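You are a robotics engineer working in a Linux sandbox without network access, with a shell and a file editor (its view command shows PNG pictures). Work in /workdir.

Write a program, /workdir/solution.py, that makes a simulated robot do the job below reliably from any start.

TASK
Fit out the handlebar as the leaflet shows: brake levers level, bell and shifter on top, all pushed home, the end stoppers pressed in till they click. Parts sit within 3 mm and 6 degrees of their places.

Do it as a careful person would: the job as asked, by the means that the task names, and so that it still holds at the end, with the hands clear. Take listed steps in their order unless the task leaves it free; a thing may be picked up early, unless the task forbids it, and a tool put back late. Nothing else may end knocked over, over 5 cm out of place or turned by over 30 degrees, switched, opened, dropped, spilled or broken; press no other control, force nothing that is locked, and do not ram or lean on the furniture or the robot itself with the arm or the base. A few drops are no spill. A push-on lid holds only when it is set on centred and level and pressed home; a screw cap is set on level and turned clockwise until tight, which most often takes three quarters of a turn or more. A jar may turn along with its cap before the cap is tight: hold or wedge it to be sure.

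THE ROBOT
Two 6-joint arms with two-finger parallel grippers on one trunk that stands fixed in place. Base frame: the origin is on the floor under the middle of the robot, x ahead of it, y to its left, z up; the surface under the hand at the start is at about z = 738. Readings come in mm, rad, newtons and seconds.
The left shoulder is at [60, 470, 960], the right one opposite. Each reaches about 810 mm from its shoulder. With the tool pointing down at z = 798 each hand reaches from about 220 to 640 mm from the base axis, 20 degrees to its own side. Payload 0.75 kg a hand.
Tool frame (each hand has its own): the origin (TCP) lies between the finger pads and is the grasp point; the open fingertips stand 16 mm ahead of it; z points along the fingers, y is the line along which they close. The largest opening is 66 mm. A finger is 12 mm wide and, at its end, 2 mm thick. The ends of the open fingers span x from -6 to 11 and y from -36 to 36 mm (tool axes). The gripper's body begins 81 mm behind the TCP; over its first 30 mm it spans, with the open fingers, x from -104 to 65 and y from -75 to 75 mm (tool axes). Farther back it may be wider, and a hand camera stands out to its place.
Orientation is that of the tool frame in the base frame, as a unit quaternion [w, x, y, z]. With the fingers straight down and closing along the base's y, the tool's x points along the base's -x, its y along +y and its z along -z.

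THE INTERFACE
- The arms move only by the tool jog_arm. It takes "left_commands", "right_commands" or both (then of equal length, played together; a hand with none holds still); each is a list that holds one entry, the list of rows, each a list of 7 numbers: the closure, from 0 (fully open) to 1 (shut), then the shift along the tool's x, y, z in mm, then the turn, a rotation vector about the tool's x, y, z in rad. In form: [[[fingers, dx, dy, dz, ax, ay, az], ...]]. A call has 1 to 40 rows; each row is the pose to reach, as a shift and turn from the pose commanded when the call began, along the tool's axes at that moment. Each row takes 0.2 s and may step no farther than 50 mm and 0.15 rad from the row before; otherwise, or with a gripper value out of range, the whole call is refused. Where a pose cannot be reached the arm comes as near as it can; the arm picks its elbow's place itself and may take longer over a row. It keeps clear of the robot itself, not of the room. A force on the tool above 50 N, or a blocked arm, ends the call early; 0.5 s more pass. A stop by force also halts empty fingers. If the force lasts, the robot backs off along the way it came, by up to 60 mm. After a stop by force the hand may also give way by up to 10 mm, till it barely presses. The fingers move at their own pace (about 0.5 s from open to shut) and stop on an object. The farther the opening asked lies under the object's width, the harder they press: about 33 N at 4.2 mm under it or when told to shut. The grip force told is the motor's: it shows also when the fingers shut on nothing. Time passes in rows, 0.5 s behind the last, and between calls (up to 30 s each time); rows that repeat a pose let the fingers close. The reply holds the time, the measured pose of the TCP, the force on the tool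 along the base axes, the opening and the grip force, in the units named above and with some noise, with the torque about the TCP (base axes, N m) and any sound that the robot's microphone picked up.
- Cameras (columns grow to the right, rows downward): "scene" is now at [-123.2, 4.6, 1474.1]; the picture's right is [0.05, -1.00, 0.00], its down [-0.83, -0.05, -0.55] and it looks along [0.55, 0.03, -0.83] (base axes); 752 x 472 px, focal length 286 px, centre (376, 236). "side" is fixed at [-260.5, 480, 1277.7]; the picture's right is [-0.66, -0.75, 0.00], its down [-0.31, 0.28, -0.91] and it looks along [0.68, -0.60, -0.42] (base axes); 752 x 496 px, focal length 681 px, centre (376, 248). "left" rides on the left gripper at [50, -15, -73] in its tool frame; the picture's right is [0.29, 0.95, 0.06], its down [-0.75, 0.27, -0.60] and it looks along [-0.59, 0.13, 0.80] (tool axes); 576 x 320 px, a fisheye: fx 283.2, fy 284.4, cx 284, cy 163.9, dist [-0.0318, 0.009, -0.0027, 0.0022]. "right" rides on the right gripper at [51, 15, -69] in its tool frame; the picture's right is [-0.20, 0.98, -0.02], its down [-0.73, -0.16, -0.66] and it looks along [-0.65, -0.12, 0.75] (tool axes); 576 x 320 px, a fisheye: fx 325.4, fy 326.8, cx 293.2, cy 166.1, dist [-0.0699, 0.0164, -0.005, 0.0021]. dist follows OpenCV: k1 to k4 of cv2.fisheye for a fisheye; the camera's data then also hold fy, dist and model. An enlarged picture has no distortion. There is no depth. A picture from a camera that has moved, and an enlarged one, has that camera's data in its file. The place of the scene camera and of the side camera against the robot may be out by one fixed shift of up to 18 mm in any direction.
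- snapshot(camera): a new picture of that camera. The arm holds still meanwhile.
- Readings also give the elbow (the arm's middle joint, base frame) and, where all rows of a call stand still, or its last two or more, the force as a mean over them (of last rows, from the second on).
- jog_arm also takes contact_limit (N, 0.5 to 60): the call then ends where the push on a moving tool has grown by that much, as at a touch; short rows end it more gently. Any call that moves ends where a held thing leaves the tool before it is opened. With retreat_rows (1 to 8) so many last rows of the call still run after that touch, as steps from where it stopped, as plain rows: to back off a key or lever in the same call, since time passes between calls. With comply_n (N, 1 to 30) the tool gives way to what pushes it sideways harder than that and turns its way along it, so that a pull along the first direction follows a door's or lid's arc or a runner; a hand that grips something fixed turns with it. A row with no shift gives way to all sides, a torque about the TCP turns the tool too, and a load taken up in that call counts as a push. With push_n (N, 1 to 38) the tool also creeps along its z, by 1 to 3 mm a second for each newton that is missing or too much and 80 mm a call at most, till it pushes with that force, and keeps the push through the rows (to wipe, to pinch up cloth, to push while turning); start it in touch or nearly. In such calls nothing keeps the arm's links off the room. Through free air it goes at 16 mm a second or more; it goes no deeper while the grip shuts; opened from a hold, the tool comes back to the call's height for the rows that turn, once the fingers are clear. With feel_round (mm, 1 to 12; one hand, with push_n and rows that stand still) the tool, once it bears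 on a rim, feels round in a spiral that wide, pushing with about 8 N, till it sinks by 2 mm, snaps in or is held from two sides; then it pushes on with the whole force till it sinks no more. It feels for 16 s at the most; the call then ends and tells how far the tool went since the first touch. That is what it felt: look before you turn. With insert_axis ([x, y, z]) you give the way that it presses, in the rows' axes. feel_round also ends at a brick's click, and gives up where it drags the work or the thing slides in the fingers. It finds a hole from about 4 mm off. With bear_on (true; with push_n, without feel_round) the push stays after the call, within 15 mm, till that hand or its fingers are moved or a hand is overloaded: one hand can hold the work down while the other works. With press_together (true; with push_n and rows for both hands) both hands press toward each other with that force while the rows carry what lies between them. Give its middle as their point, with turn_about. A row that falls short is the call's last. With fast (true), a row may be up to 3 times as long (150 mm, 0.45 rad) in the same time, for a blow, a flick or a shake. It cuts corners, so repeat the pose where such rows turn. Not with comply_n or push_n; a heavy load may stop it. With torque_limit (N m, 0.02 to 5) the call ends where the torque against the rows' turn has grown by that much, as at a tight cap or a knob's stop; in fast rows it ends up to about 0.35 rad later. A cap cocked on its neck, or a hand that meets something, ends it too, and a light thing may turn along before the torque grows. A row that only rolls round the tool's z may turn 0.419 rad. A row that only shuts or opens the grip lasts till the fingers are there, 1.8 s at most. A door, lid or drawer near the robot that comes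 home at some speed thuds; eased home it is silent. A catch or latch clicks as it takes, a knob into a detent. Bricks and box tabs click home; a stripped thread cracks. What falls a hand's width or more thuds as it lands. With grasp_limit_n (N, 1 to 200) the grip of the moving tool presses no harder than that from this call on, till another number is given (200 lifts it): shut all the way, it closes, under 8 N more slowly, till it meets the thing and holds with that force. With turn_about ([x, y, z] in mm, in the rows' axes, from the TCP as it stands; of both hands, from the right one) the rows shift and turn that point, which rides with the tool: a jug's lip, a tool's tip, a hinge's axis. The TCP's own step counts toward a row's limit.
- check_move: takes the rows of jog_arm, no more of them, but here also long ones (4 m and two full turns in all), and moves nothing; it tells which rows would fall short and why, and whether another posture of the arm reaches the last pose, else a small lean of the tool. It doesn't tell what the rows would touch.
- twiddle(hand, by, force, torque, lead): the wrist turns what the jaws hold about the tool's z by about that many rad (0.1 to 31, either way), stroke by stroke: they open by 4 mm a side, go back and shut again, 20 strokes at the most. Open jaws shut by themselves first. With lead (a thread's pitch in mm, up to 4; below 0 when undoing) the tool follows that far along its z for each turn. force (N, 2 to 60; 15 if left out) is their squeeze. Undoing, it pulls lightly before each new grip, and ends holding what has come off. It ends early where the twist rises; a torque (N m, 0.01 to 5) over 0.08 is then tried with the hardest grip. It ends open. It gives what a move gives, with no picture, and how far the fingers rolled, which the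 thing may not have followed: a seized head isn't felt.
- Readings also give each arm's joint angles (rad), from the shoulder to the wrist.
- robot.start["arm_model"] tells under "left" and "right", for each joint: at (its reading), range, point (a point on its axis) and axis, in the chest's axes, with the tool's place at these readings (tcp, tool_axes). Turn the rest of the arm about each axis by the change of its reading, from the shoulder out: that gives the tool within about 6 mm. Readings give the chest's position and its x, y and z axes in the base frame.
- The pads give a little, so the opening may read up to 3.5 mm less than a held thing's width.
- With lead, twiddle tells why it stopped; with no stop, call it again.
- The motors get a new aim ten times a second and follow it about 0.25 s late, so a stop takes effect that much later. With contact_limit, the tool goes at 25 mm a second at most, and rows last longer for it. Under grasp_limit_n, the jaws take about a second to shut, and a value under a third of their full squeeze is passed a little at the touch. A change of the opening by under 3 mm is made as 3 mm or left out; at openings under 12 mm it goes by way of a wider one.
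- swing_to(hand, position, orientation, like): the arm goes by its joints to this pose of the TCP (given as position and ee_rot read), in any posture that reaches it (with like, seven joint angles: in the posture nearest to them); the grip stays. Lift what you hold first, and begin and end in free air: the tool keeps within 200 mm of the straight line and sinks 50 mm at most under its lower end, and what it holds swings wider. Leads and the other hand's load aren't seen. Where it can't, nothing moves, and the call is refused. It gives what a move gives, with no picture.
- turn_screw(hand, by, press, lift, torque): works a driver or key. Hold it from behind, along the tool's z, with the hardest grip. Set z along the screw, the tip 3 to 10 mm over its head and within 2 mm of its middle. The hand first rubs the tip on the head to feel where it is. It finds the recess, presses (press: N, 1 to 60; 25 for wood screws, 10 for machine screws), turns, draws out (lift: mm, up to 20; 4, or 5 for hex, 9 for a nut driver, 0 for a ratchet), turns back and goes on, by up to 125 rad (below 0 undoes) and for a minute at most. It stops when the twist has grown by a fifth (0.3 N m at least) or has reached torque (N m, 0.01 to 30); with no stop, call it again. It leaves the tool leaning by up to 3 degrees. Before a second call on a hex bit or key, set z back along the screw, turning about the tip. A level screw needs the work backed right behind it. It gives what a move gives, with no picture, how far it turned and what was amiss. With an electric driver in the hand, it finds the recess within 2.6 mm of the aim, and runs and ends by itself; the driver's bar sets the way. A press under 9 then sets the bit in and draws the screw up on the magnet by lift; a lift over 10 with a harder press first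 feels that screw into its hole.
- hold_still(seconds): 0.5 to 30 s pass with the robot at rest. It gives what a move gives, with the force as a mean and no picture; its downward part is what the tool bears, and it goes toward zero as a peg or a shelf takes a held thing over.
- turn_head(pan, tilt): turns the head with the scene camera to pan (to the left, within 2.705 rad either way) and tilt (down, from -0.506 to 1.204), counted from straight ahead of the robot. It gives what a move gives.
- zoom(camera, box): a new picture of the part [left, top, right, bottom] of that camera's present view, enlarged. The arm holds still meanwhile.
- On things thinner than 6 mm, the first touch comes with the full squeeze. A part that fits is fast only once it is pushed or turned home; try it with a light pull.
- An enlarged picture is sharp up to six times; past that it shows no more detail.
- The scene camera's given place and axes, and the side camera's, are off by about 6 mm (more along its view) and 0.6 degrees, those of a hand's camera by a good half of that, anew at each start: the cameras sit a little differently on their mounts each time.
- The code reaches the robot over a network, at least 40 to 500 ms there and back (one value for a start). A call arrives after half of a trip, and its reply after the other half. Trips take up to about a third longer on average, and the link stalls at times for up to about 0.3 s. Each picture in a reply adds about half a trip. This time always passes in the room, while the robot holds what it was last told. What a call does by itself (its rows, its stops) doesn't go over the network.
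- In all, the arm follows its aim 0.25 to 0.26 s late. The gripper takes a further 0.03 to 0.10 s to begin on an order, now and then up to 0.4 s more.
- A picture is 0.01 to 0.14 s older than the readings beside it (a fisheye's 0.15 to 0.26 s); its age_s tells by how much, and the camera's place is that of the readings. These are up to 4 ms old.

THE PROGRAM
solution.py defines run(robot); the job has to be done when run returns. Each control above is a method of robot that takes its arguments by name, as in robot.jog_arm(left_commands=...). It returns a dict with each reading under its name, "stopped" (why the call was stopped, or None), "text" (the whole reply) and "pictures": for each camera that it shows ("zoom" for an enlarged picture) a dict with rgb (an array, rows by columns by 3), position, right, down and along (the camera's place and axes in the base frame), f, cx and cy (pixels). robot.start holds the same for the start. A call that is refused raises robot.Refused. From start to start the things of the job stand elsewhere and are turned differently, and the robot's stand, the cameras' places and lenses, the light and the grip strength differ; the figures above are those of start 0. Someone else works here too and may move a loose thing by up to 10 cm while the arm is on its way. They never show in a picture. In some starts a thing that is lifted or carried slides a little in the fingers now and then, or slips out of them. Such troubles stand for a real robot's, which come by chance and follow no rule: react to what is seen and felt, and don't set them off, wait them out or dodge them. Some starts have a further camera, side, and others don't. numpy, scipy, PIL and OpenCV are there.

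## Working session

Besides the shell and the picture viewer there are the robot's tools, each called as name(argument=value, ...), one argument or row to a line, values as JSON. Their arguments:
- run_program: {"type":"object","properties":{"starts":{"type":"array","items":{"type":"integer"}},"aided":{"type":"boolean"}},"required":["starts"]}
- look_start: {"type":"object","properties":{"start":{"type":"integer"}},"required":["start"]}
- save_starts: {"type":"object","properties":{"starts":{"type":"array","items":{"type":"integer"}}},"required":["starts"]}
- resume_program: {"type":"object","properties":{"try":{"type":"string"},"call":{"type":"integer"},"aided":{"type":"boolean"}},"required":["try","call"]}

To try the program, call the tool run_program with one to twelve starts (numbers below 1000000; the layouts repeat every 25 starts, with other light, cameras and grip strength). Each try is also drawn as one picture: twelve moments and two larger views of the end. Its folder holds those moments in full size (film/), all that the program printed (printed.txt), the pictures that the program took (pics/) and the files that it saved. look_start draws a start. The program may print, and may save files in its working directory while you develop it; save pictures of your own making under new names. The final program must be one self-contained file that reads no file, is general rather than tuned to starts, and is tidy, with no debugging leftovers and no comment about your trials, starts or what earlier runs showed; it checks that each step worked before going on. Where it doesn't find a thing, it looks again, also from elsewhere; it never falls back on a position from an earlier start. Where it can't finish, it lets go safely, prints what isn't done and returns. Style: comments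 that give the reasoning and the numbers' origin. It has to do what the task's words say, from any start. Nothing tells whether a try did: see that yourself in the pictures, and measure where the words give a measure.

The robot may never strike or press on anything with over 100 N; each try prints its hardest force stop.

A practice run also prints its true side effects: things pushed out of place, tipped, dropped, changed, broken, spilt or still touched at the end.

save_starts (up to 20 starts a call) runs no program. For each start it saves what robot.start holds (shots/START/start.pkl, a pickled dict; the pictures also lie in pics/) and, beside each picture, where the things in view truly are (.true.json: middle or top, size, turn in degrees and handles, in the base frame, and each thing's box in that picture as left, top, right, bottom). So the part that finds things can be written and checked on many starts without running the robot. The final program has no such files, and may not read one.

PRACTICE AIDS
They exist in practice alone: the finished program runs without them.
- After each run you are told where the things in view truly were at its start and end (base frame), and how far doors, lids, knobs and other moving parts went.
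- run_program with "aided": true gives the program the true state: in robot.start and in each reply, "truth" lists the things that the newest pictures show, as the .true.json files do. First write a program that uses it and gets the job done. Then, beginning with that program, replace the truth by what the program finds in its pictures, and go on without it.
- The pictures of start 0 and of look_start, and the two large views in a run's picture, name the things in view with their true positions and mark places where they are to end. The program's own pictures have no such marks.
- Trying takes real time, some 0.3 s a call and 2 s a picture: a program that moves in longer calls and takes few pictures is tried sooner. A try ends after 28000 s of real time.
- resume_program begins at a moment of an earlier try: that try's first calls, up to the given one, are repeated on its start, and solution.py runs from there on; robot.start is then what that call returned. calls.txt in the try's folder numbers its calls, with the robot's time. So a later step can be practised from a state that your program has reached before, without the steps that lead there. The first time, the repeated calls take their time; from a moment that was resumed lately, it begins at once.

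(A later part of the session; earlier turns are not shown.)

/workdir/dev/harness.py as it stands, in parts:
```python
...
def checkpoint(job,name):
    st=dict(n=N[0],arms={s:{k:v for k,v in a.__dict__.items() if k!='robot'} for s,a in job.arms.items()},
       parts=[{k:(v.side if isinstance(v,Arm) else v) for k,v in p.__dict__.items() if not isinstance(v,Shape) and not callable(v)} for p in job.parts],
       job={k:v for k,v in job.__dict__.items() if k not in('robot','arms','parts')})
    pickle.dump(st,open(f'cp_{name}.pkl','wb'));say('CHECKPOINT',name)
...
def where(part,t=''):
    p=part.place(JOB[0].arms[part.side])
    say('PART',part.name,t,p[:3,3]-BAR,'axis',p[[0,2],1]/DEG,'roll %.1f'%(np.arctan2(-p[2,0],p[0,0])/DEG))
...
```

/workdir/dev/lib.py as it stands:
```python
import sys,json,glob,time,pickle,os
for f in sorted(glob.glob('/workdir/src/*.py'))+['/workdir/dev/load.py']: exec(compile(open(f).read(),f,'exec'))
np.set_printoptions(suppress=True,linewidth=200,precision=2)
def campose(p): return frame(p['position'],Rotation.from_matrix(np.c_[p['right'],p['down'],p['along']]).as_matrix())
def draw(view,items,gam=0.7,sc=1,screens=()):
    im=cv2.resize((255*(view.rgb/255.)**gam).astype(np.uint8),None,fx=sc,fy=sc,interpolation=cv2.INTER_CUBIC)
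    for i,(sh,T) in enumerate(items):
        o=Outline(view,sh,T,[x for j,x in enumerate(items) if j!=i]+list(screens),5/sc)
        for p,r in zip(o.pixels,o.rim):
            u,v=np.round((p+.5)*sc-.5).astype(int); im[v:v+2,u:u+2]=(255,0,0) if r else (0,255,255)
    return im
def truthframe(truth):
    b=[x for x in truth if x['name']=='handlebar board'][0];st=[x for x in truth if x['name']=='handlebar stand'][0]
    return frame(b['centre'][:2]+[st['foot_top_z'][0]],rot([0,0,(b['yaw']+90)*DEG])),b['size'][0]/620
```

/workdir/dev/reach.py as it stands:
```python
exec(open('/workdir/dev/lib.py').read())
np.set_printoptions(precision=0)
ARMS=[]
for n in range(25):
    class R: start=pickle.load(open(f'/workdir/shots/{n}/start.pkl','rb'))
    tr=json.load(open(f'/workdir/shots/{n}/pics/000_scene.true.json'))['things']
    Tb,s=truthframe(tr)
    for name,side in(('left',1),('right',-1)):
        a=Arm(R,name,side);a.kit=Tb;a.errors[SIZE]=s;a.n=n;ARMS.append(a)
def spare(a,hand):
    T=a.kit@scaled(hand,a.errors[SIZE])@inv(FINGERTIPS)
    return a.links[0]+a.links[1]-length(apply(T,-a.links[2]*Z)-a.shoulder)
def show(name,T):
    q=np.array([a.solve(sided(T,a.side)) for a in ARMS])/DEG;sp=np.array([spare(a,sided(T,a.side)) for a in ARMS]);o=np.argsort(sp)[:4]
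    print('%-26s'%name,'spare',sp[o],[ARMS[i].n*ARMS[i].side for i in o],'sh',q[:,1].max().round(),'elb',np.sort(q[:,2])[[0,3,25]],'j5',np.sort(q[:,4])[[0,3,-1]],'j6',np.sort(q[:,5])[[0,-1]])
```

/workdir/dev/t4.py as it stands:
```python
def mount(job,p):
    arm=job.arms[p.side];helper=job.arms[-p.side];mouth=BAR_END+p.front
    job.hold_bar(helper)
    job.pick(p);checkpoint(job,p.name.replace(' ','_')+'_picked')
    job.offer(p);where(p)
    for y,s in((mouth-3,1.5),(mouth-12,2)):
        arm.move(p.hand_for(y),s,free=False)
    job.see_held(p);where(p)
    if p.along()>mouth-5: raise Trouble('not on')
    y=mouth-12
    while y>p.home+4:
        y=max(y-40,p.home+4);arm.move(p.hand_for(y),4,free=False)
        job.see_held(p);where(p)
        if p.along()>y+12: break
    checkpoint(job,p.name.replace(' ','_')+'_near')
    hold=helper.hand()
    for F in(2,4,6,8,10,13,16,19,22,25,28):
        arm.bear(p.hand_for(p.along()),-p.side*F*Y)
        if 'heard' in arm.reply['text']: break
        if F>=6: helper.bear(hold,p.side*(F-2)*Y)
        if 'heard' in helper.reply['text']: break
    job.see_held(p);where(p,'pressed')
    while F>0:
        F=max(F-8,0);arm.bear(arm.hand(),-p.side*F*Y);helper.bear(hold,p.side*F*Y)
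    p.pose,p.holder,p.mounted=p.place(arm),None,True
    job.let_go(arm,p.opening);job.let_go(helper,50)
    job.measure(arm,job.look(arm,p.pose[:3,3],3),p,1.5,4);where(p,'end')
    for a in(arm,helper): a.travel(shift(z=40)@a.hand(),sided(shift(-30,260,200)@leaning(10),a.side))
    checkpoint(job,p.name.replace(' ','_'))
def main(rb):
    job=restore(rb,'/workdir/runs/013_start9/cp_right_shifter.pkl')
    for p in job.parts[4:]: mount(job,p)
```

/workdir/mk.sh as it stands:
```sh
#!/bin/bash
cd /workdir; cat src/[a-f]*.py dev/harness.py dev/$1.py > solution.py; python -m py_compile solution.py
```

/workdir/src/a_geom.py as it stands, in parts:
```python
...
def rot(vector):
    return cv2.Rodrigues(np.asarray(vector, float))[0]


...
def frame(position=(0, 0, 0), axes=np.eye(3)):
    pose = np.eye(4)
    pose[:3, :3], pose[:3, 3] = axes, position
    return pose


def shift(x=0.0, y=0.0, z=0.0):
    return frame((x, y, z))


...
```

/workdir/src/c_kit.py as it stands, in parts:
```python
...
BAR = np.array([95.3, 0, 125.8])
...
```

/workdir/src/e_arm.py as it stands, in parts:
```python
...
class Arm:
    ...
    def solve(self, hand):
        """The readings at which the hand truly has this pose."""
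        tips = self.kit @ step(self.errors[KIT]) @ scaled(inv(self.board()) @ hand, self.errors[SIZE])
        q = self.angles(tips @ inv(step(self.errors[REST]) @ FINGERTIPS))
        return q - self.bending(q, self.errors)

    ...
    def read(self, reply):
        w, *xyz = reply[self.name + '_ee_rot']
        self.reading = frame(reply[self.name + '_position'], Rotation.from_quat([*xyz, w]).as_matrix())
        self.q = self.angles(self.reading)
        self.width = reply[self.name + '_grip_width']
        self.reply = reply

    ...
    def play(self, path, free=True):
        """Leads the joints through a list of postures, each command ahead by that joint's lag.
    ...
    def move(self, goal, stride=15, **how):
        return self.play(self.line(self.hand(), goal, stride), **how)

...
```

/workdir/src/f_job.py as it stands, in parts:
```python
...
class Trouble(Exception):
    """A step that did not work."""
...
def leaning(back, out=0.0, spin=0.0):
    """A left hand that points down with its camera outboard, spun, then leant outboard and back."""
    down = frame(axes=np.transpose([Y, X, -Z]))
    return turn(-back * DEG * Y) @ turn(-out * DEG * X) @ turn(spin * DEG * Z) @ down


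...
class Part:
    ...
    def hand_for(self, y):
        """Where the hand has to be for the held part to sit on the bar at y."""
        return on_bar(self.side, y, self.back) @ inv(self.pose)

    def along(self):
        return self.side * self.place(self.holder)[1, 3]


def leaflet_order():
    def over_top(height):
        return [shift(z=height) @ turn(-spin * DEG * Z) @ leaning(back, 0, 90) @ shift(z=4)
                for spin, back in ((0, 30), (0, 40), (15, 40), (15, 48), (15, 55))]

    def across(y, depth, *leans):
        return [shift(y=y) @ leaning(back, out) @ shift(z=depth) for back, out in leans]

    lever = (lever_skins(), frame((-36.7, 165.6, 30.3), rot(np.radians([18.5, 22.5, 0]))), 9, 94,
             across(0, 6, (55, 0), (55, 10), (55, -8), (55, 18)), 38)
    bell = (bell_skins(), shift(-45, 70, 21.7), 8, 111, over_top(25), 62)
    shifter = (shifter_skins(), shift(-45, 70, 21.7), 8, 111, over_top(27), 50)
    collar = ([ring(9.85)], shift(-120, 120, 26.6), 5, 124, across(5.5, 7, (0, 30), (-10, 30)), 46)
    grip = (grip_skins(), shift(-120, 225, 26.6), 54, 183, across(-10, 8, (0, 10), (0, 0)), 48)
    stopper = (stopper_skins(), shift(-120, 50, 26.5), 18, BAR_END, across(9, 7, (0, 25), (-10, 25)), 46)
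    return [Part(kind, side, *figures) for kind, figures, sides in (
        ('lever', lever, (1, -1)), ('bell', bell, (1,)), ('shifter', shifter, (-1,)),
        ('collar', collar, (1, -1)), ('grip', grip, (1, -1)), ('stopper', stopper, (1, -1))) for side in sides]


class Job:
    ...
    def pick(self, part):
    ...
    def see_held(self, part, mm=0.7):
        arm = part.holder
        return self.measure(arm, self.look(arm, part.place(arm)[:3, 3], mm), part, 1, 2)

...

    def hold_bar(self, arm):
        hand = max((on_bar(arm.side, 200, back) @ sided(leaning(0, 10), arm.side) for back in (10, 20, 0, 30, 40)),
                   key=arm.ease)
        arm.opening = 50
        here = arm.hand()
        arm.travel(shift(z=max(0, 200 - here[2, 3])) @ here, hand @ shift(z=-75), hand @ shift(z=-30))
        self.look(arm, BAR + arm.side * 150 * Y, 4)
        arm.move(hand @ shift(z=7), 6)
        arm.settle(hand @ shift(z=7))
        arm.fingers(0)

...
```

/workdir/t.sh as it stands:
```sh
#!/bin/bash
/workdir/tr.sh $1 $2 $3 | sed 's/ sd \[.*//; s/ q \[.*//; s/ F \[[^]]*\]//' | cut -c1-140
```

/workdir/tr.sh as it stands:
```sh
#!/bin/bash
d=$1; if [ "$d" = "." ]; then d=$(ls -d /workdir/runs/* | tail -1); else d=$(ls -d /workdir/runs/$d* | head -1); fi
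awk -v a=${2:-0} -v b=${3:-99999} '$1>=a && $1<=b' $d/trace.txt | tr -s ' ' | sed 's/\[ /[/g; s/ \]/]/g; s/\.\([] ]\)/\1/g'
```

View /workdir/v/o.png

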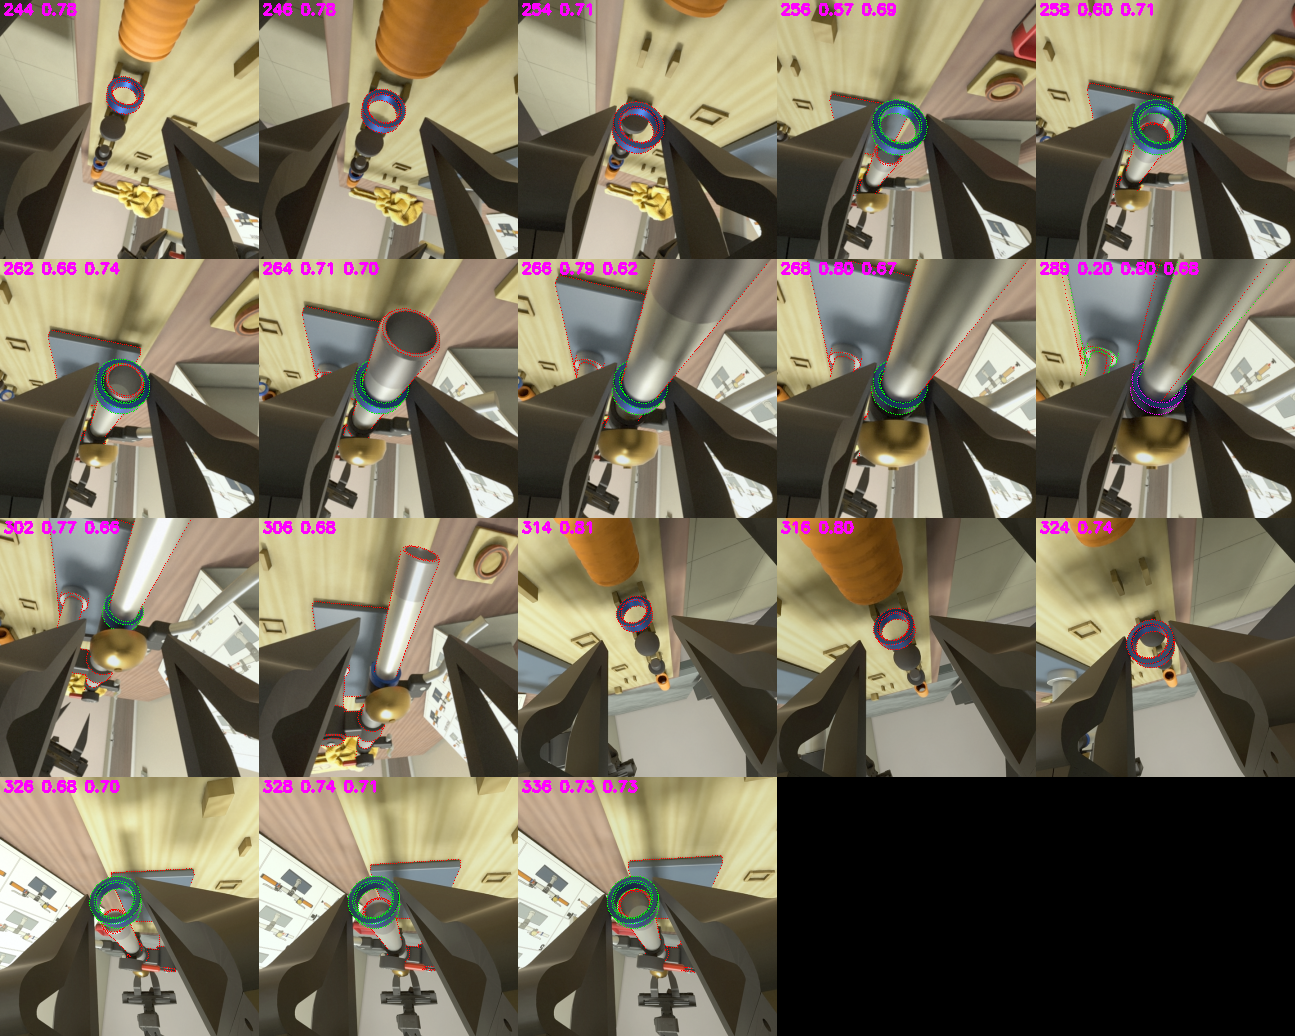

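```bash
cd /workdir && python - <<'E'
import cv2,glob,numpy as np
fs=[glob.glob(f'runs/013_start9/pics/{n:03d}_*.png')[0] for n in(31,42,89,100)]
ims=[(255*(cv2.imread(f)/255.)**.7).astype(np.uint8) for f in fs];print([i.shape for i in ims])
ims=[cv2.resize(i,(520,520)) for i in ims]
cv2.imwrite('v/o.png',np.vstack([np.hstack(ims[:2]),np.hstack(ims[2:])]))
E
cat > /tmp/b4.py <<'E'
exec(open('/workdir/dev/reach.py').read())
rack=frame((-36.7, 165.6, 30.3), rot(np.radians([18.5, 22.5, 0])))
for back in(45,50):
  for out in(0,10,20):
    g=leaning(back,out)@shift(z=4)
    show(f'L {back} {out} pick',rack@g);show(f'L {back} {out} end',frame(BAR+260*Y)@g);show(f'L {back} {out} home',frame(BAR+94*Y)@g)
A=ARMS
for side in(1,-1):
  ARMS=[a for a in A if a.side==side]
  for back in(0,15,30,45)[:1 if side>0 else 4]:
    g=shift(y=8.5)@leaning(back,31)@shift(z=7)
    show(f'C {side} {back} end',frame(BAR+250*Y)@g);show(f'C {side} {back} home',frame(BAR+124*Y)@g)
E
python /tmp/b4.py
```

```text
L 45 0 pick                spare [33. 56. 60. 67.] [-18, -4, -23, -2] sh 70.0 elb [37. 54. 82.] j5 [41. 43. 69.] j6 [-43.  28.]
L 45 0 end                 spare [ 69. 114. 114. 129.] [-18, -2, -23, -4] sh 56.0 elb [55. 76. 97.] j5 [12. 16. 41.] j6 [-36.  20.]
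L 45 0 home                spare [-22.   6.  11.  17.] [-18, -23, -4, -2] sh 84.0 elb [-1. 27. 67.] j5 [30. 34. 63.] j6 [-42.  17.]
L 45 10 pick               spare [54. 84. 85. 91.] [-18, -4, -23, -2] sh 64.0 elb [48. 63. 90.] j5 [29. 31. 56.] j6 [-47.  37.]
L 45 10 end                spare [ 84. 131. 133. 152.] [-18, -2, -23, -4] sh 53.0 elb [ 60.  82. 101.] j5 [ 2.  5. 29.] j6 [-120.  109.]
L 45 10 home               spare [ 1. 32. 39. 41.] [-18, -23, -4, -2] sh 81.0 elb [ 5. 42. 75.] j5 [16. 20. 52.] j6 [-48.  21.]
L 45 20 pick               spare [ 73. 108. 110. 112.] [-18, -23, -4, -2] sh 60.0 elb [56. 70. 95.] j5 [16. 20. 45.] j6 [-63.  57.]
L 45 20 end                spare [ 92. 141. 145. 169.] [-18, -2, -23, -4] sh 52.0 elb [ 64.  87. 102.] j5 [ 2.  3. 18.] j6 [-177.  179.]
L 45 20 home               spare [18. 52. 60. 63.] [-18, -23, -2, -4] sh 71.0 elb [27. 52. 83.] j5 [ 5.  7. 34.] j6 [-88.  67.]
L 50 0 pick                spare [47. 68. 73. 81.] [-18, -4, -23, -2] sh 67.0 elb [45. 59. 85.] j5 [38. 41. 65.] j6 [-38.  21.]
L 50 0 end                 spare [ 81. 126. 126. 139.] [-18, -23, -2, -4] sh 55.0 elb [ 59.  79. 100.] j5 [11. 17. 43.] j6 [-48.  41.]
L 50 0 home                spare [-11.  15.  19.  27.] [-18, -23, -4, -2] sh 85.0 elb [-1. 34. 70.] j5 [28. 33. 59.] j6 [-39.  18.]
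L 50 10 pick               spare [ 69.  96.  99. 105.] [-18, -4, -23, -2] sh 62.0 elb [55. 68. 93.] j5 [26. 28. 51.] j6 [-42.  27.]
L 50 10 end                spare [ 96. 143. 145. 162.] [-18, -2, -23, -4] sh 52.0 elb [ 65.  85. 104.] j5 [ 4.  7. 33.] j6 [-109.  136.]
L 50 10 home               spare [11. 41. 47. 52.] [-18, -23, -4, -2] sh 74.0 elb [22. 47. 78.] j5 [14. 19. 44.] j6 [-40.  32.]
L 50 20 pick               spare [ 87. 121. 122. 126.] [-18, -23, -4, -2] sh 58.0 elb [62. 75. 99.] j5 [14. 16. 38.] j6 [-54.  45.]
L 50 20 end                spare [105. 153. 157. 179.] [-18, -2, -23, -4] sh 51.0 elb [ 68.  90. 105.] j5 [ 1.  7. 24.] j6 [-162.  169.]
L 50 20 home               spare [28. 62. 70. 71.] [-18, -23, -2, -4] sh 68.0 elb [34. 56. 86.] j5 [ 1.  6. 31.] j6 [-76. 103.]Traceback (most recent call last):
  File "<stdin>", line 2, in <module>
IndexError: list index out of range
Traceback (most recent call last):
  File "/tmp/b4.py", line 12, in <module>
    show(f'C {side} {back} end',frame(BAR+250*Y)@g);show(f'C {side} {back} home',frame(BAR+124*Y)@g)
    ~~~~^^^^^^^^^^^^^^^^^^^^^^^^^^^^^^^^^^^^^^^^^^^
  File "<string>", line 15, in show
IndexError: index 25 is out of bounds for axis 0 with size 25
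```

View /workdir/v/o.png

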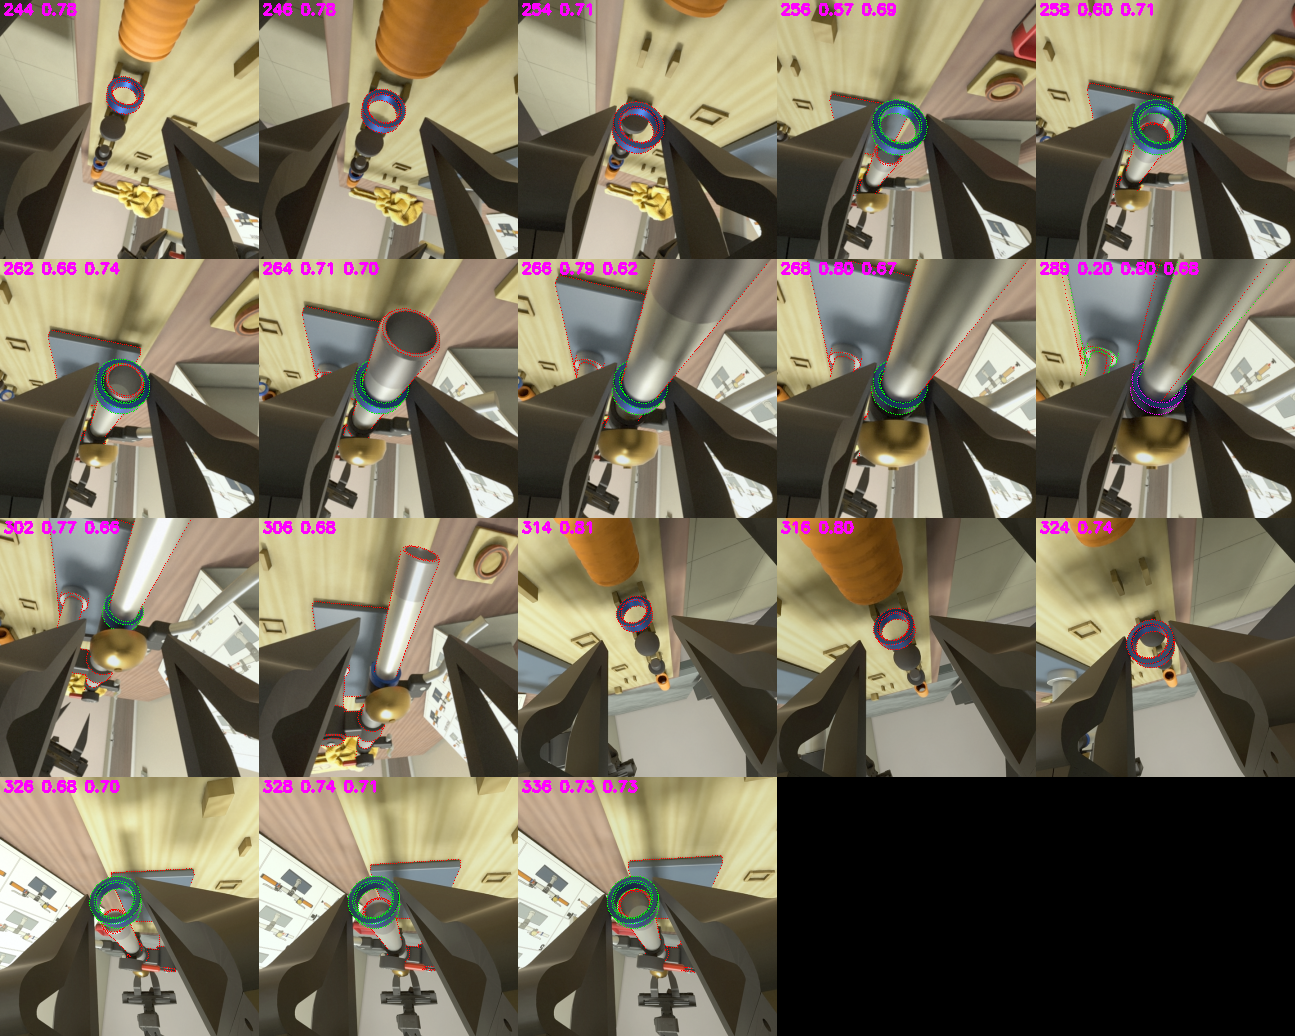

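```bash
cd /workdir && ls runs/013_start9/pics | head -20 | tr '\n' ' '; python ov.py 013 29 42 0.7 3 x; sed -i 's/\[\[0,3,25\]\]/[[0,3,len(q)\/\/2]]/' dev/reach.py; python /tmp/b4.py | tail -10
```

```text
000_left.json 000_left.png 000_right.json 000_right.png 000_scene.json 000_scene.png 000_side.json 000_side.png 005_zoom.json 005_zoom.png 007_zoom.json 007_zoom.png 010_zoom.json 010_zoom.png 013_zoom.json 013_zoom.png 015_zoom.json 015_zoom.png 018_zoom.json 018_zoom.png C 1 0 end                  spare [66. 66. 74. 77.] [21, 15, 24, 11] sh 53.0 elb [53. 58. 71.] j5 [45. 52. 75.] j6 [ 82. 108.]
C 1 0 home                 spare [23. 32. 38. 48.] [24, 0, 21, 8] sh 65.0 elb [31. 45. 59.] j5 [45. 47. 71.] j6 [64. 93.]
C -1 0 end                 spare [-37.  15.  23.  47.] [-18, -2, -23, -10] sh 82.0 elb [-1. 45. 67.] j5 [44. 53. 90.] j6 [-105.  -74.]
C -1 0 home                spare [-74. -26. -25.  -0.] [-18, -2, -23, -4] sh 82.0 elb [-1. -1. 46.] j5 [45. 53. 85.] j6 [-90. -56.]
C -1 15 end                spare [ 9. 60. 68. 94.] [-18, -2, -23, -10] sh 72.0 elb [19. 64. 81.] j5 [26. 35. 69.] j6 [-120.  -85.]
C -1 15 home               spare [-31.  16.  16.  38.] [-18, -23, -2, -4] sh 82.0 elb [-1. 40. 62.] j5 [27. 35. 72.] j6 [-103.  -66.]
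C -1 30 end                spare [ 53. 104. 111. 140.] [-18, -2, -23, -10] sh 59.0 elb [48. 79. 92.] j5 [ 8. 17. 42.] j6 [-148. -103.]
C -1 30 home               spare [10. 55. 57. 75.] [-18, -23, -2, -4] sh 73.0 elb [20. 57. 75.] j5 [ 9. 15. 49.] j6 [-129.  -41.]
C -1 45 end                spare [ 92. 142. 148. 177.] [-18, -2, -23, -4] sh 54.0 elb [ 63.  89. 102.] j5 [ 9. 12. 32.] j6 [-180.  174.]
C -1 45 home               spare [ 45.  88.  92. 105.] [-18, -23, -2, -4] sh 64.0 elb [44. 68. 86.] j5 [ 2.  4. 22.] j6 [-171.  171.]
```

View /workdir/v/o.png

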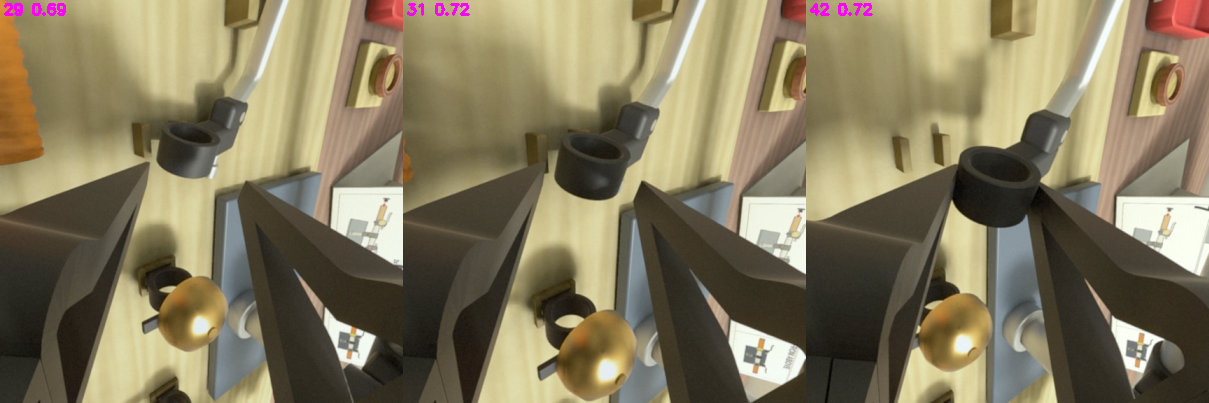

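```bash
cd /workdir && tail -3 runs/014_start9/calls.txt | cut -c1-100; python - <<'E'
p='/workdir/src/f_job.py';s=open(p).read()
s=s.replace("across(0, 6, (55, 0), (55, 10), (55, -8), (55, 18)), 38)","across(0, 4, (50, 0), (50, 10), (50, -8), (50, 20)), 38)")
s=s.replace("across(5.5, 7, (0, 30), (-10, 30))","across(8, 8, (0, 31), (-10, 31))")
s=s.replace('''    def hold_bar(self, arm):''','''    def wiggle(self, part, radius):
        """Circles the part about the bar's axis while it bears lightly on whatever stops it."""
        arm, ahead = part.holder, part.hand_for(part.along() - 6)
        turns = np.arange(1, 25) / 8
        offsets = [rot(2 * np.pi * t * Y) @ (radius * min(t / 1.5, 1, 2 * (3 - t)) * X) for t in turns]
        arm.play([arm.solve(frame(offset) @ ahead) for offset in offsets], free=False)

    def hold_bar(self, arm):''')
open(p,'w').write(s)
p='/workdir/dev/t4.py';s=open(p).read()
s=s.replace("""    if p.along()>mouth-5: raise Trouble('not on')
""","""    for r in(1.2,2.2):
        if p.along()>mouth-6:
            job.wiggle(p,r);arm.move(p.hand_for(mouth-12),2,free=False);job.see_held(p);where(p)
    if p.along()>mouth-5 and p.kind!='stopper': raise Trouble('not on')
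""")
s=s.replace("""    job.hold_bar(helper)
    job.pick(p);checkpoint(job,p.name.replace(' ','_')+'_picked')
""","""    if not p.holder:
        job.hold_bar(helper)
        job.pick(p);checkpoint(job,p.name.replace(' ','_')+'_picked')
""")
s=s.replace("013_start9/cp_right_shifter","014_start9/cp_right_collar_picked").replace("job.parts[4:]","job.parts[5:]")
open(p,'w').write(s)
E
./mk.sh t4
```

```text
334 578.3 s jog_arm
335 580.7 s jog_arm
336 580.8 s zoom
```

resume_program(
  try="014_start9",
  call=324,
  aided=true,
)

```text
start 9: the program crashed; ended at 949 s after 225 calls; force stops 0; side effects: bar plug left is still touched; bar grip right is still touched; picture: runs/015_start9/film.png
truly, at the start (base frame, mm): grip collar middle [327.0, 131.0, 784.0], turned 4.0 degrees; handlebar grip middle [320.0, 234.0, 784.0], turned -176.0 degrees; grip collar middle [343.0, -105.0, 784.0], turned 4.0 degrees; handlebar grip middle [350.0, -209.0, 784.0], turned -176.0 degrees; brake lever middle [431.0, 219.0, 788.0], turned 8.0 degrees; bicycle bell middle [400.0, 86.0, 790.0], turned 4.0 degrees; bar end stopper middle [332.0, 57.0, 784.0], turned 4.0 degrees; brake lever middle [458.0, -178.0, 788.0], turned 0.0 degrees; thumb shifter middle [402.0, -52.0, 785.0], turned 4.0 degrees; bar end stopper middle [338.0, -32.0, 784.0], turned 4.0 degrees; handlebar board middle [453.0, 21.0, 762.0], turned -86.0 degrees; handlebar stand middle [527.0, 26.0, 833.0], turned -86.0 degrees
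truly, at the end (base frame, mm): grip collar middle [566.0, 151.0, 881.0], turned 3.0 degrees; handlebar grip middle [563.0, 211.0, 881.0], turned -177.0 degrees; grip collar middle [580.0, -94.0, 881.0], turned 3.0 degrees; handlebar grip middle [583.0, -153.0, 882.0], turned -177.0 degrees; brake lever middle [593.0, 159.0, 881.0], turned 3.0 degrees; bicycle bell middle [563.0, 138.0, 893.0], turned 3.0 degrees; bar end stopper middle [533.0, 269.0, 881.0], turned 3.0 degrees; brake lever middle [608.0, -99.0, 883.0], turned 3.0 degrees; thumb shifter middle [568.0, -82.0, 888.0], turned 3.0 degrees; bar end stopper middle [344.0, -32.0, 784.0], turned 4.0 degrees; rusty bearing middle [673.0, 242.0, 770.0], turned 94.0 degrees; scrap tray middle [681.0, 347.0, 759.0], turned -86.0 degrees; handlebar stand middle [553.0, 28.0, 833.0], turned -87.0 degrees; handlebar board middle [459.0, 21.0, 762.0], turned -86.0 degrees; handlebar leaflet middle [819.0, -39.0, 875.0], turned -69.0 degrees; yellow cycling jersey middle [586.0, -475.0, 781.0], its own corners (two of the hem, then the upper outer ends) [[615.0, -533.0, 748.0], [565.0, -486.0, 748.0], [590.0, -369.0, 748.0], [624.0, -448.0, 747.0]], the middle of its top edge [607.0, -458.0, 823.0], 17% lying open
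Traceback (most recent call last):
  File "solution.py", line 934, in run
    try: main(rb)
         ~~~~^^^^
  File "solution.py", line 971, in main
    for p in job.parts[5:]: mount(job,p)
                            ~~~~~^^^^^^^
  File "solution.py", line 944, in mount
    job.see_held(p);where(p)
    ~~~~~~~~~~~~^^^
  File "solution.py", line 836, in see_held
    return self.measure(arm, self.look(arm, part.place(arm)[:3, 3], mm), part, 1, 2)
                             ~~~~~~~~~^^^^^^^^^^^^^^^^^^^^^^^^^^^^^^^^^
  File "solution.py", line 762, in look
    raise Trouble('the handlebar is not to be seen')
<run_path>.Trouble: the handlebar is not to be seen
```

```bash
cd /workdir && ./t.sh . 328 560 | grep -E "PART|TEXT|CHECK|bear|fit stand 0\.[0-5]|fit grip|fit stop|^(33[0-9]|39[0-9]|40[0-9]|54[0-9]) " | grep -v "w 21.1$" | cut -c1-115 | awk '!/bear/ || ++n%2==0'; python ov.py . 380 560 0.4 7
```

```text
330 r move at [97.2 -248.8 120.9] err [-0.1 -0.5 0.5] [-0.1 -0.1 0.1] P [-1 0 2] w 29.4
331 r move at [97.7 -248.5 120.5] err [0.4 -0.2 0.1] [-0.1 -0.1 0.1] P [-0 0 2] w 29.4
331 PART right collar [0.4 -246.6 0.1] axis [-0.1 -0.1] roll -20.1
332 r move at [99 -246 122.6] err [1.7 -3.7 2.1] [-0.1 -0.3 -0.2] P [2 3 -2] w 29.4
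333 r move at [102 -245.8 120.1] err [4.7 -12.5 -0.4] [-0.5 -0.4 -0.9] P [1 7 -1] w 29.4
334 fit stand 0.75 n102 [0.3 -0 0.4] [0.1 0 -0] chi 1.3
334 fit collar 0.75 n128 [0 0.1 -0] [1 -0 0.2] chi 0.5
334 PART right collar [4.5 -243.3 -0.2] axis [0.3 0.3] roll -20.5
335 r wiggle at [97.2 -239.9 119.8] err [-0.1 -0.4 -0.7] [0 -0.1 -0.5] P [-3 -1 3] w 29.4
336 r move at [97 -234.6 120.1] err [-0.2 -1 -0.3] [-0.2 0.1 -0] P [-0 1 1] w 29.4
337 fit stand 0.77 n146 [-0.5 -0.5 0.2] [0.1 0.1 0.1] chi 1.6
337 fit collar 0.69 n93 [-0.1 0.5 -0] [-0.9 0 0.3] chi 0.7
337 PART right collar [-0.3 -231.4 -0.2] axis [0.1 -1.3] roll -20.0
338 r move at [97.3 -193.7 120] err [-0.1 0.3 -0.5] [-0.3 0.1 -0] P [1 1 1] w 29.4
339 fit stand 0.82 n190 [0.3 0.2 0.1] [-0 -0 -0] chi 0.5
339 fit collar 0.71 n61 [0.1 0.2 -0.2] [0.1 -0 0.9] chi 0.5
339 PART right collar [-0.1 -190.9 -0.8] axis [-0.9 -0.5] roll -19.8
341 PART right collar [-0.2 -152.1 -0.6] axis [-0.5 0.5] roll -19.8
343 PART right collar [-0 -128.1 -0.7] axis [0.1 -0.1] roll -20.1
343 CHECKPOINT right_collar_near
345 r bear [0 4 0] at [96.8 -126.5 120.5] err [-0.3 3.3 -0.1] [0 -0.1 0.1] P [-0 3 -0] w 29.4
348 r bear [0 8 0] at [97.2 -126.3 120.2] err [0.1 -0.1 -0.3] [-0.4 -0.1 0.2] P [0 9 0] w 29.4
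352 r bear [0 13 0] at [97.4 -126.2 120.1] err [0.3 0.1 -0.5] [-0.7 -0.3 0.7] P [1 14 0] w 29.4
356 r bear [0 19 0] at [97.8 -126.2 120] err [0.7 -0 -0.5] [-0.5 -0.3 0.3] P [-1 19 2] w 29.4
358 r bear [0 22 0] at [97.8 -125.8 120.1] err [0.7 0.3 -0.5] [-0.3 -0.1 0.2] P [0 23 -1] w 29.4
362 r bear [0 28 0] at [98.1 -125.5 119.9] err [1 0.3 -0.7] [-0.2 -0.2 -0] P [-1 28 1] w 29.4
364 PART right collar pressed [0.6 -122.6 -0.6] axis [-0.8 -0.9] roll -20.0
367 r bear [0 12 0] at [98.1 -124.6 120.3] err [0 0.1 0.1] [-0.1 -0.1 -0] P [-1 12 1] w 29.4
371 r bear [0 0 0] at [97.7 -124.7 120] err [-0.3 -0.1 -0.2] [-0.2 0 -0.1] P [-1 -1 3] w 29.4
377 PART right collar end [0.6 -123.9 -1.8] axis [-0.2 -1.5] roll -19.9
379 CHECKPOINT right_collar
386 fit grip 0.63 n146 [2.6 -0.4 -0.6] [-0.4 0 -0.2] chi 0.5
388 fit grip 0.61 n170 [0 -0.2 -0.4] [0.3 -0 0] chi 0.3
390 l move at [-123.2 216.9 32.2] err [1 -0.2 0.7] [-0.1 -0.2 0.1] P [-1 -1 1] w 47.2
391 l move at [-124.4 216.4 31.5] err [-0.2 -0.6 -0] [-0.1 -0.1 -0.4] P [-1 -1 -5] w 47.2
392 l move at [-123.6 214.8 17.7] err [0.6 0.2 -0.1] [0 -0.1 -0.2] P [-1 -2 -3] w 47.2
394 l move at [-125 215.3 60.2] err [-0.9 0.9 -2.4] [0 0.2 -0.3] P [-1 3 12] w 29.6
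395 fit grip 0.57 n206 [0.1 -0.5 0.5] [0 -0 0.2] chi 0.4
395 CHECKPOINT left_grip_picked
396 l travel at [96.1 311.8 115.2] err [-0.6 0.6 -2.2] [0.1 0.3 -0] P [-1 1 3] w 29.4
397 fit stand 0.57 n47 [2.6 1.8 -0.8] [0.1 -0 -0.7] chi 1.2
397 fit grip 0.58 n211 [0.1 -0.2 -0.6] [0.2 0 -0.1] chi 0.7
398 l move at [95.9 293 116.5] err [-0.6 1.5 -1.5] [0.4 0.1 -0.1] P [-1 -0 3] w 29.4
399 fit stand 0.73 n55 [-0.3 1.2 -0] [0 -0 -0.1] chi 1.0
399 fit grip 0.60 n222 [-0 -0 -0.1] [-0.2 0 -0.1] chi 0.1
400 l move at [96 284.2 117] err [-0.5 -0.3 -1] [-0 0.1 -0.1] P [-1 0 3] w 29.4
401 l move at [96.5 283.9 119.1] err [-0 -0.6 1] [-0 0.1 -0.1] P [0 1 4] w 29.4
402 l move at [96.6 284.5 118] err [0.1 -0 -0.1] [0.2 0.1 -0.1] P [2 -0 -5] w 29.4
402 PART left grip [0.1 295.4 -0] axis [0.1 0.2] roll -9.9
403 l move at [96.8 278.8 117.9] err [0.2 0.3 -0.2] [0 -0.2 -0.1] P [-1 -0 4] w 29.4
404 l move at [96.7 270.2 117.2] err [0.2 0.7 -0.8] [-0.1 -0.3 0.1] P [-4 1 8] w 29.4
405 fit stand 0.70 n38 [0.2 -0 0.3] [-0 0 0] chi 0.5
405 fit grip 0.63 n228 [0 0 0] [0.1 0 0] chi 0.1
405 PART left grip [-0 281.1 -0.9] axis [-0.1 -0] roll -10.3
406 l move at [96.3 230.4 117.1] err [-0.2 0.9 -0.9] [-0 -0.1 -0.1] P [-3 1 7] w 29.4
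407 fit stand 0.64 n37 [-0.5 0.4 0] [0 0 -0] chi 0.5
407 fit grip 0.61 n222 [-0 -0 0] [0 -0 0] chi 0.0
407 PART left grip [0.2 241 -0.9] axis [0.1 -0] roll -10.1
408 l move at [96.5 192.4 117.1] err [0 2.9 -0.9] [0.1 -0.1 -0.1] P [-4 1 9] w 29.4
409 fit stand 0.64 n48 [0.5 0 -0] [-0 -0.1 0] chi 0.5
409 fit grip 0.61 n221 [0 -0 -0] [-0 0 -0] chi 0.0
409 PART left grip [-0.1 203.2 -0.9] axis [0.2 0.1] roll -10.0
411 fit stand 0.59 n45 [-0.1 -0.2 -0] [0 0 0] chi 0.4
411 fit grip 0.59 n213 [-0 -0 0.1] [-0.1 -0 -0] chi 0.1
411 PART left grip [-0.2 188.6 -0.8] axis [0.1 0.1] roll -9.9
411 CHECKPOINT left_grip_near
413 l bear [-0 -4 -0] at [96.3 171.9 117.1] err [-0.2 -3.1 -0.8] [-0.3 -0.3 -0.2] P [-3 -1 5] w 29.4
416 l bear [-0 -8 -0] at [97.2 170.8 117] err [0.6 -0.1 -0.9] [-0.1 -0.2 -0.1] P [-3 -7 5] w 29.4
420 l bear [-0 -13 -0] at [98.1 170.9 117] err [1.5 -0.1 -1] [0 -0.4 -0] P [-4 -12 5] w 29.4
424 l bear [-0 -19 -0] at [101.2 170.5 117] err [4.6 -0.1 -0.9] [-0.1 -1.2 -0] P [-6 -16 7] w 29.4
428 l bear [-0 -25 -0] at [104.8 169.6 117.5] err [8.2 -0.1 -0.5] [-0.4 -1.8 -0] P [-9 -21 8] w 29.4
432 fit stand 0.39 n33 [-0.1 -0.8 0.1] [-0 -0 -0.1] chi 1.0
432 fit grip 0.55 n180 [0.2 0.2 -0] [0.2 0 -0.6] chi 0.4
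432 PART left grip pressed [4.6 184.7 -0.3] axis [1 -0.4] roll -12.2
433 l bear [-0 -20 -0] at [105.4 173.7 118] err [4.1 0.2 0.1] [0 -1 -0.4] P [-5 -18 5] w 29.4
437 l bear [-0 -4 -0] at [107 174.6 116.9] err [0.6 0.8 -1.2] [0.4 -0.2 -0.6] P [-2 -4 3] w 29.4
445 fit stand 0.54 n91 [2.5 3.3 -1.1] [0 -0.3 -1] chi 2.7
445 fit grip 0.26 n30 [-1.5 1.4 -0.9] [0.8 0 -3.5] chi 1.8
445 PART left grip end [9.7 185.5 -1.1] axis [2.1 -0.1] roll -13.6
447 CHECKPOINT left_grip
449 fit stand 0.47 n116 [0 2.3 -0.3] [0.1 0 -0.1] chi 0.7
449 fit stand 0.51 n119 [0.1 3.7 -0.4] [0.1 0 -1.2] chi 0.8
457 fit grip 0.67 n150 [5.2 0.1 -0.7] [0.2 -0 0.3] chi 0.7
459 fit grip 0.64 n176 [-0.1 0.2 0.1] [0.1 0 0] chi 0.1
465 fit grip 0.58 n228 [0.3 0.3 0.1] [-0 -0 -0] chi 0.2
465 CHECKPOINT right_grip_picked
467 fit grip 0.50 n199 [-0 0 -0.3] [0.2 -0 0] chi 0.3
469 fit grip 0.50 n200 [0 -0 -0] [-0.1 -0 -0] chi 0.1
472 PART right grip [-0.1 -295.6 -0.3] axis [-0.1 -0.2] roll -19.8
475 fit grip 0.52 n197 [0 -0.1 -0.2] [0.8 0 0.2] chi 0.5
475 PART right grip [1.3 -290 0] axis [-0.5 -0.2] roll -19.9
478 fit grip 0.52 n192 [0 0 -0.2] [0.8 -0 0.1] chi 0.4
478 PART right grip [-0.1 -281.8 -0.4] axis [-0.1 0.6] roll -19.7
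480 fit grip 0.55 n201 [0 -0 0] [0.1 -0 -0] chi 0.0
480 PART right grip [-0.3 -242 -0.1] axis [0.2 -0.3] roll -19.9
482 fit grip 0.54 n200 [-0 0 -0] [0.1 0 0] chi 0.0
482 PART right grip [-0.2 -201.4 -0.2] axis [-0.1 -0.2] roll -19.9
484 fit grip 0.53 n197 [0 0 0] [0.2 -0 -0] chi 0.1
484 PART right grip [-0.2 -187.9 -0.2] axis [-0.1 -0] roll -19.9
484 CHECKPOINT right_grip_near
485 r bear [0 2 0] at [98.1 -174.8 117.9] err [0 1.1 -0.2] [-0.1 -0.1 0.2] P [-0 2 0] w 29.4
487 r bear [0 6 0] at [98.8 -170.8 118.4] err [0.7 0.9 0.3] [0.1 0 0] P [1 7 -3] w 29.4
489 r bear [0 8 0] at [99 -170.9 118.3] err [0.9 -0 0.2] [-0 -0.2 -0.1] P [-1 8 2] w 29.4
491 r bear [0 10 0] at [99.3 -170.7 118.1] err [1.3 0.2 0] [-0.2 -0 -0] P [2 12 -5] w 29.4
493 r bear [0 13 0] at [100.5 -170.6 117.8] err [2.4 0.1 -0.3] [-0.1 -0.5 0.1] P [-1 13 -0] w 29.4
495 r bear [0 16 0] at [101.6 -170.5 117.7] err [3.5 0.1 -0.3] [-0.2 -0.8 0.3] P [-3 16 1] w 29.4
497 r bear [0 19 0] at [102.8 -170.7 118] err [4.8 -0.1 -0.1] [-0.1 -1.2 0.2] P [-5 18 3] w 29.4
499 r bear [0 22 0] at [104.4 -170.4 118.2] err [6.3 0.3 0.1] [-0 -1.5 0.2] P [-5 21 2] w 29.4
501 r bear [0 25 0] at [105.8 -170.5 118.5] err [7.7 -0.1 0.5] [0.1 -1.8 0.5] P [-8 23 5] w 29.4
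503 r bear [0 28 0] at [107.3 -170.3 118.8] err [9.2 0.3 0.7] [0.5 -2 0.1] P [-9 25 5] w 29.4
505 fit stand 0.34 n42 [-0 0.7 0.3] [0 0.1 0] chi 0.9
505 fit stand 0.58 n71 [7.5 4 0.4] [0 0.1 -0.9] chi 1.4
505 fit grip 0.52 n179 [0 -0.2 0] [-0.2 0 0.3] chi 0.3
505 PART right grip pressed [4.1 -184.8 0.5] axis [-1.2 0.2] roll -22.1
506 r bear [0 20 0] at [105.8 -172.6 119] err [3.6 0 0.3] [0.2 -0.9 0.4] P [-6 17 7] w 29.4
508 r bear [0 12 0] at [106.2 -172.7 118.7] err [0.3 -0.1 -0.3] [-0.1 -0.1 -0] P [-1 12 2] w 29.4
510 r bear [0 4 0] at [106 -172.8 118.1] err [-0.1 -0.1 -0.6] [-0.3 0.1 0.3] P [0 4 -0] w 29.4
512 r bear [0 0 0] at [105.7 -172.8 118] err [-0.3 0 -0.1] [-0 -0 0.2] P [-1 -0 1] w 29.4
518 fit stand 0.52 n106 [0.8 -4.5 -0.2] [0 -0.1 0.8] chi 1.9
518 fit grip 0.46 n76 [-2.9 3 0.1] [1.4 0 -0.2] chi 2.8
518 PART right grip end [4.9 -182.2 -1.3] axis [-2.4 1.3] roll -23.1
520 CHECKPOINT right_grip
530 fit stopper 0.75 n52 [5.3 -2.1 -0.3] [0.1 0 -0.2] chi 0.6
532 fit stopper 0.72 n56 [0.1 -0.3 -0] [-0 -0 0] chi 0.2
540 fit stopper 0.81 n67 [0 -0.3 0] [-0.2 0 0.4] chi 0.2
540 CHECKPOINT left_stopper_picked
541 l travel at [95 292.8 118.7] err [-0.2 1.1 -0.5] [0.4 0.1 0.1] P [-1 0 2] w 29.0
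542 fit stand 0.49 n42 [-2.3 4 -1.7] [0.3 -0.1 -1.2] chi 2.1
542 fit stand 0.50 n46 [-8 6.2 -0.8] [0.2 -0 -2.5] chi 1.5
542 fit stopper 0.81 n71 [-0 0.2 0.1] [-0.2 -0 0.1] chi 0.3
543 l move at [95.5 271.9 118.3] err [0.2 0.4 -0.8] [0.2 0 0.1] P [-1 -0 1] w 29.0
544 fit stand 0.39 n32 [-1.1 0.3 -0.2] [0.1 0 -0.2] chi 1.1
544 fit stand 0.56 n33 [-11.1 -2.5 0.1] [0 0 3.8] chi 1.9
544 fit stopper 0.80 n70 [-0 0.1 0.1] [-0 -0 -0] chi 0.1
545 l move at [97 264.3 118.9] err [1.7 -0.1 -0.1] [-0.2 -0 -0.2] P [1 -2 -5] w 29.0
546 l move at [95.4 264.6 119.3] err [0 0.2 0.3] [-0 0.1 0.1] P [1 -1 -5] w 29.0
546 PART left stopper [0.1 259.6 0.3] axis [-0.1 -0] roll -9.9
547 l move at [96.3 258 119.3] err [1 -0.3 0.3] [-0.1 -0 -0.1] P [1 -1 -4] w 29.0
548 l move at [95.1 249.4 119.1] err [-0.2 0.1 0.1] [0.2 0 0.2] P [1 -1 1] w 29.0
549 fit stand 0.36 n22 [0.7 -0.3 0.2] [-0.1 -0.1 0.1] chi 0.6
549 fit stand 0.44 n30 [-5.8 0.1 0.3] [-0.1 0 -0.1] chi 0.7
```

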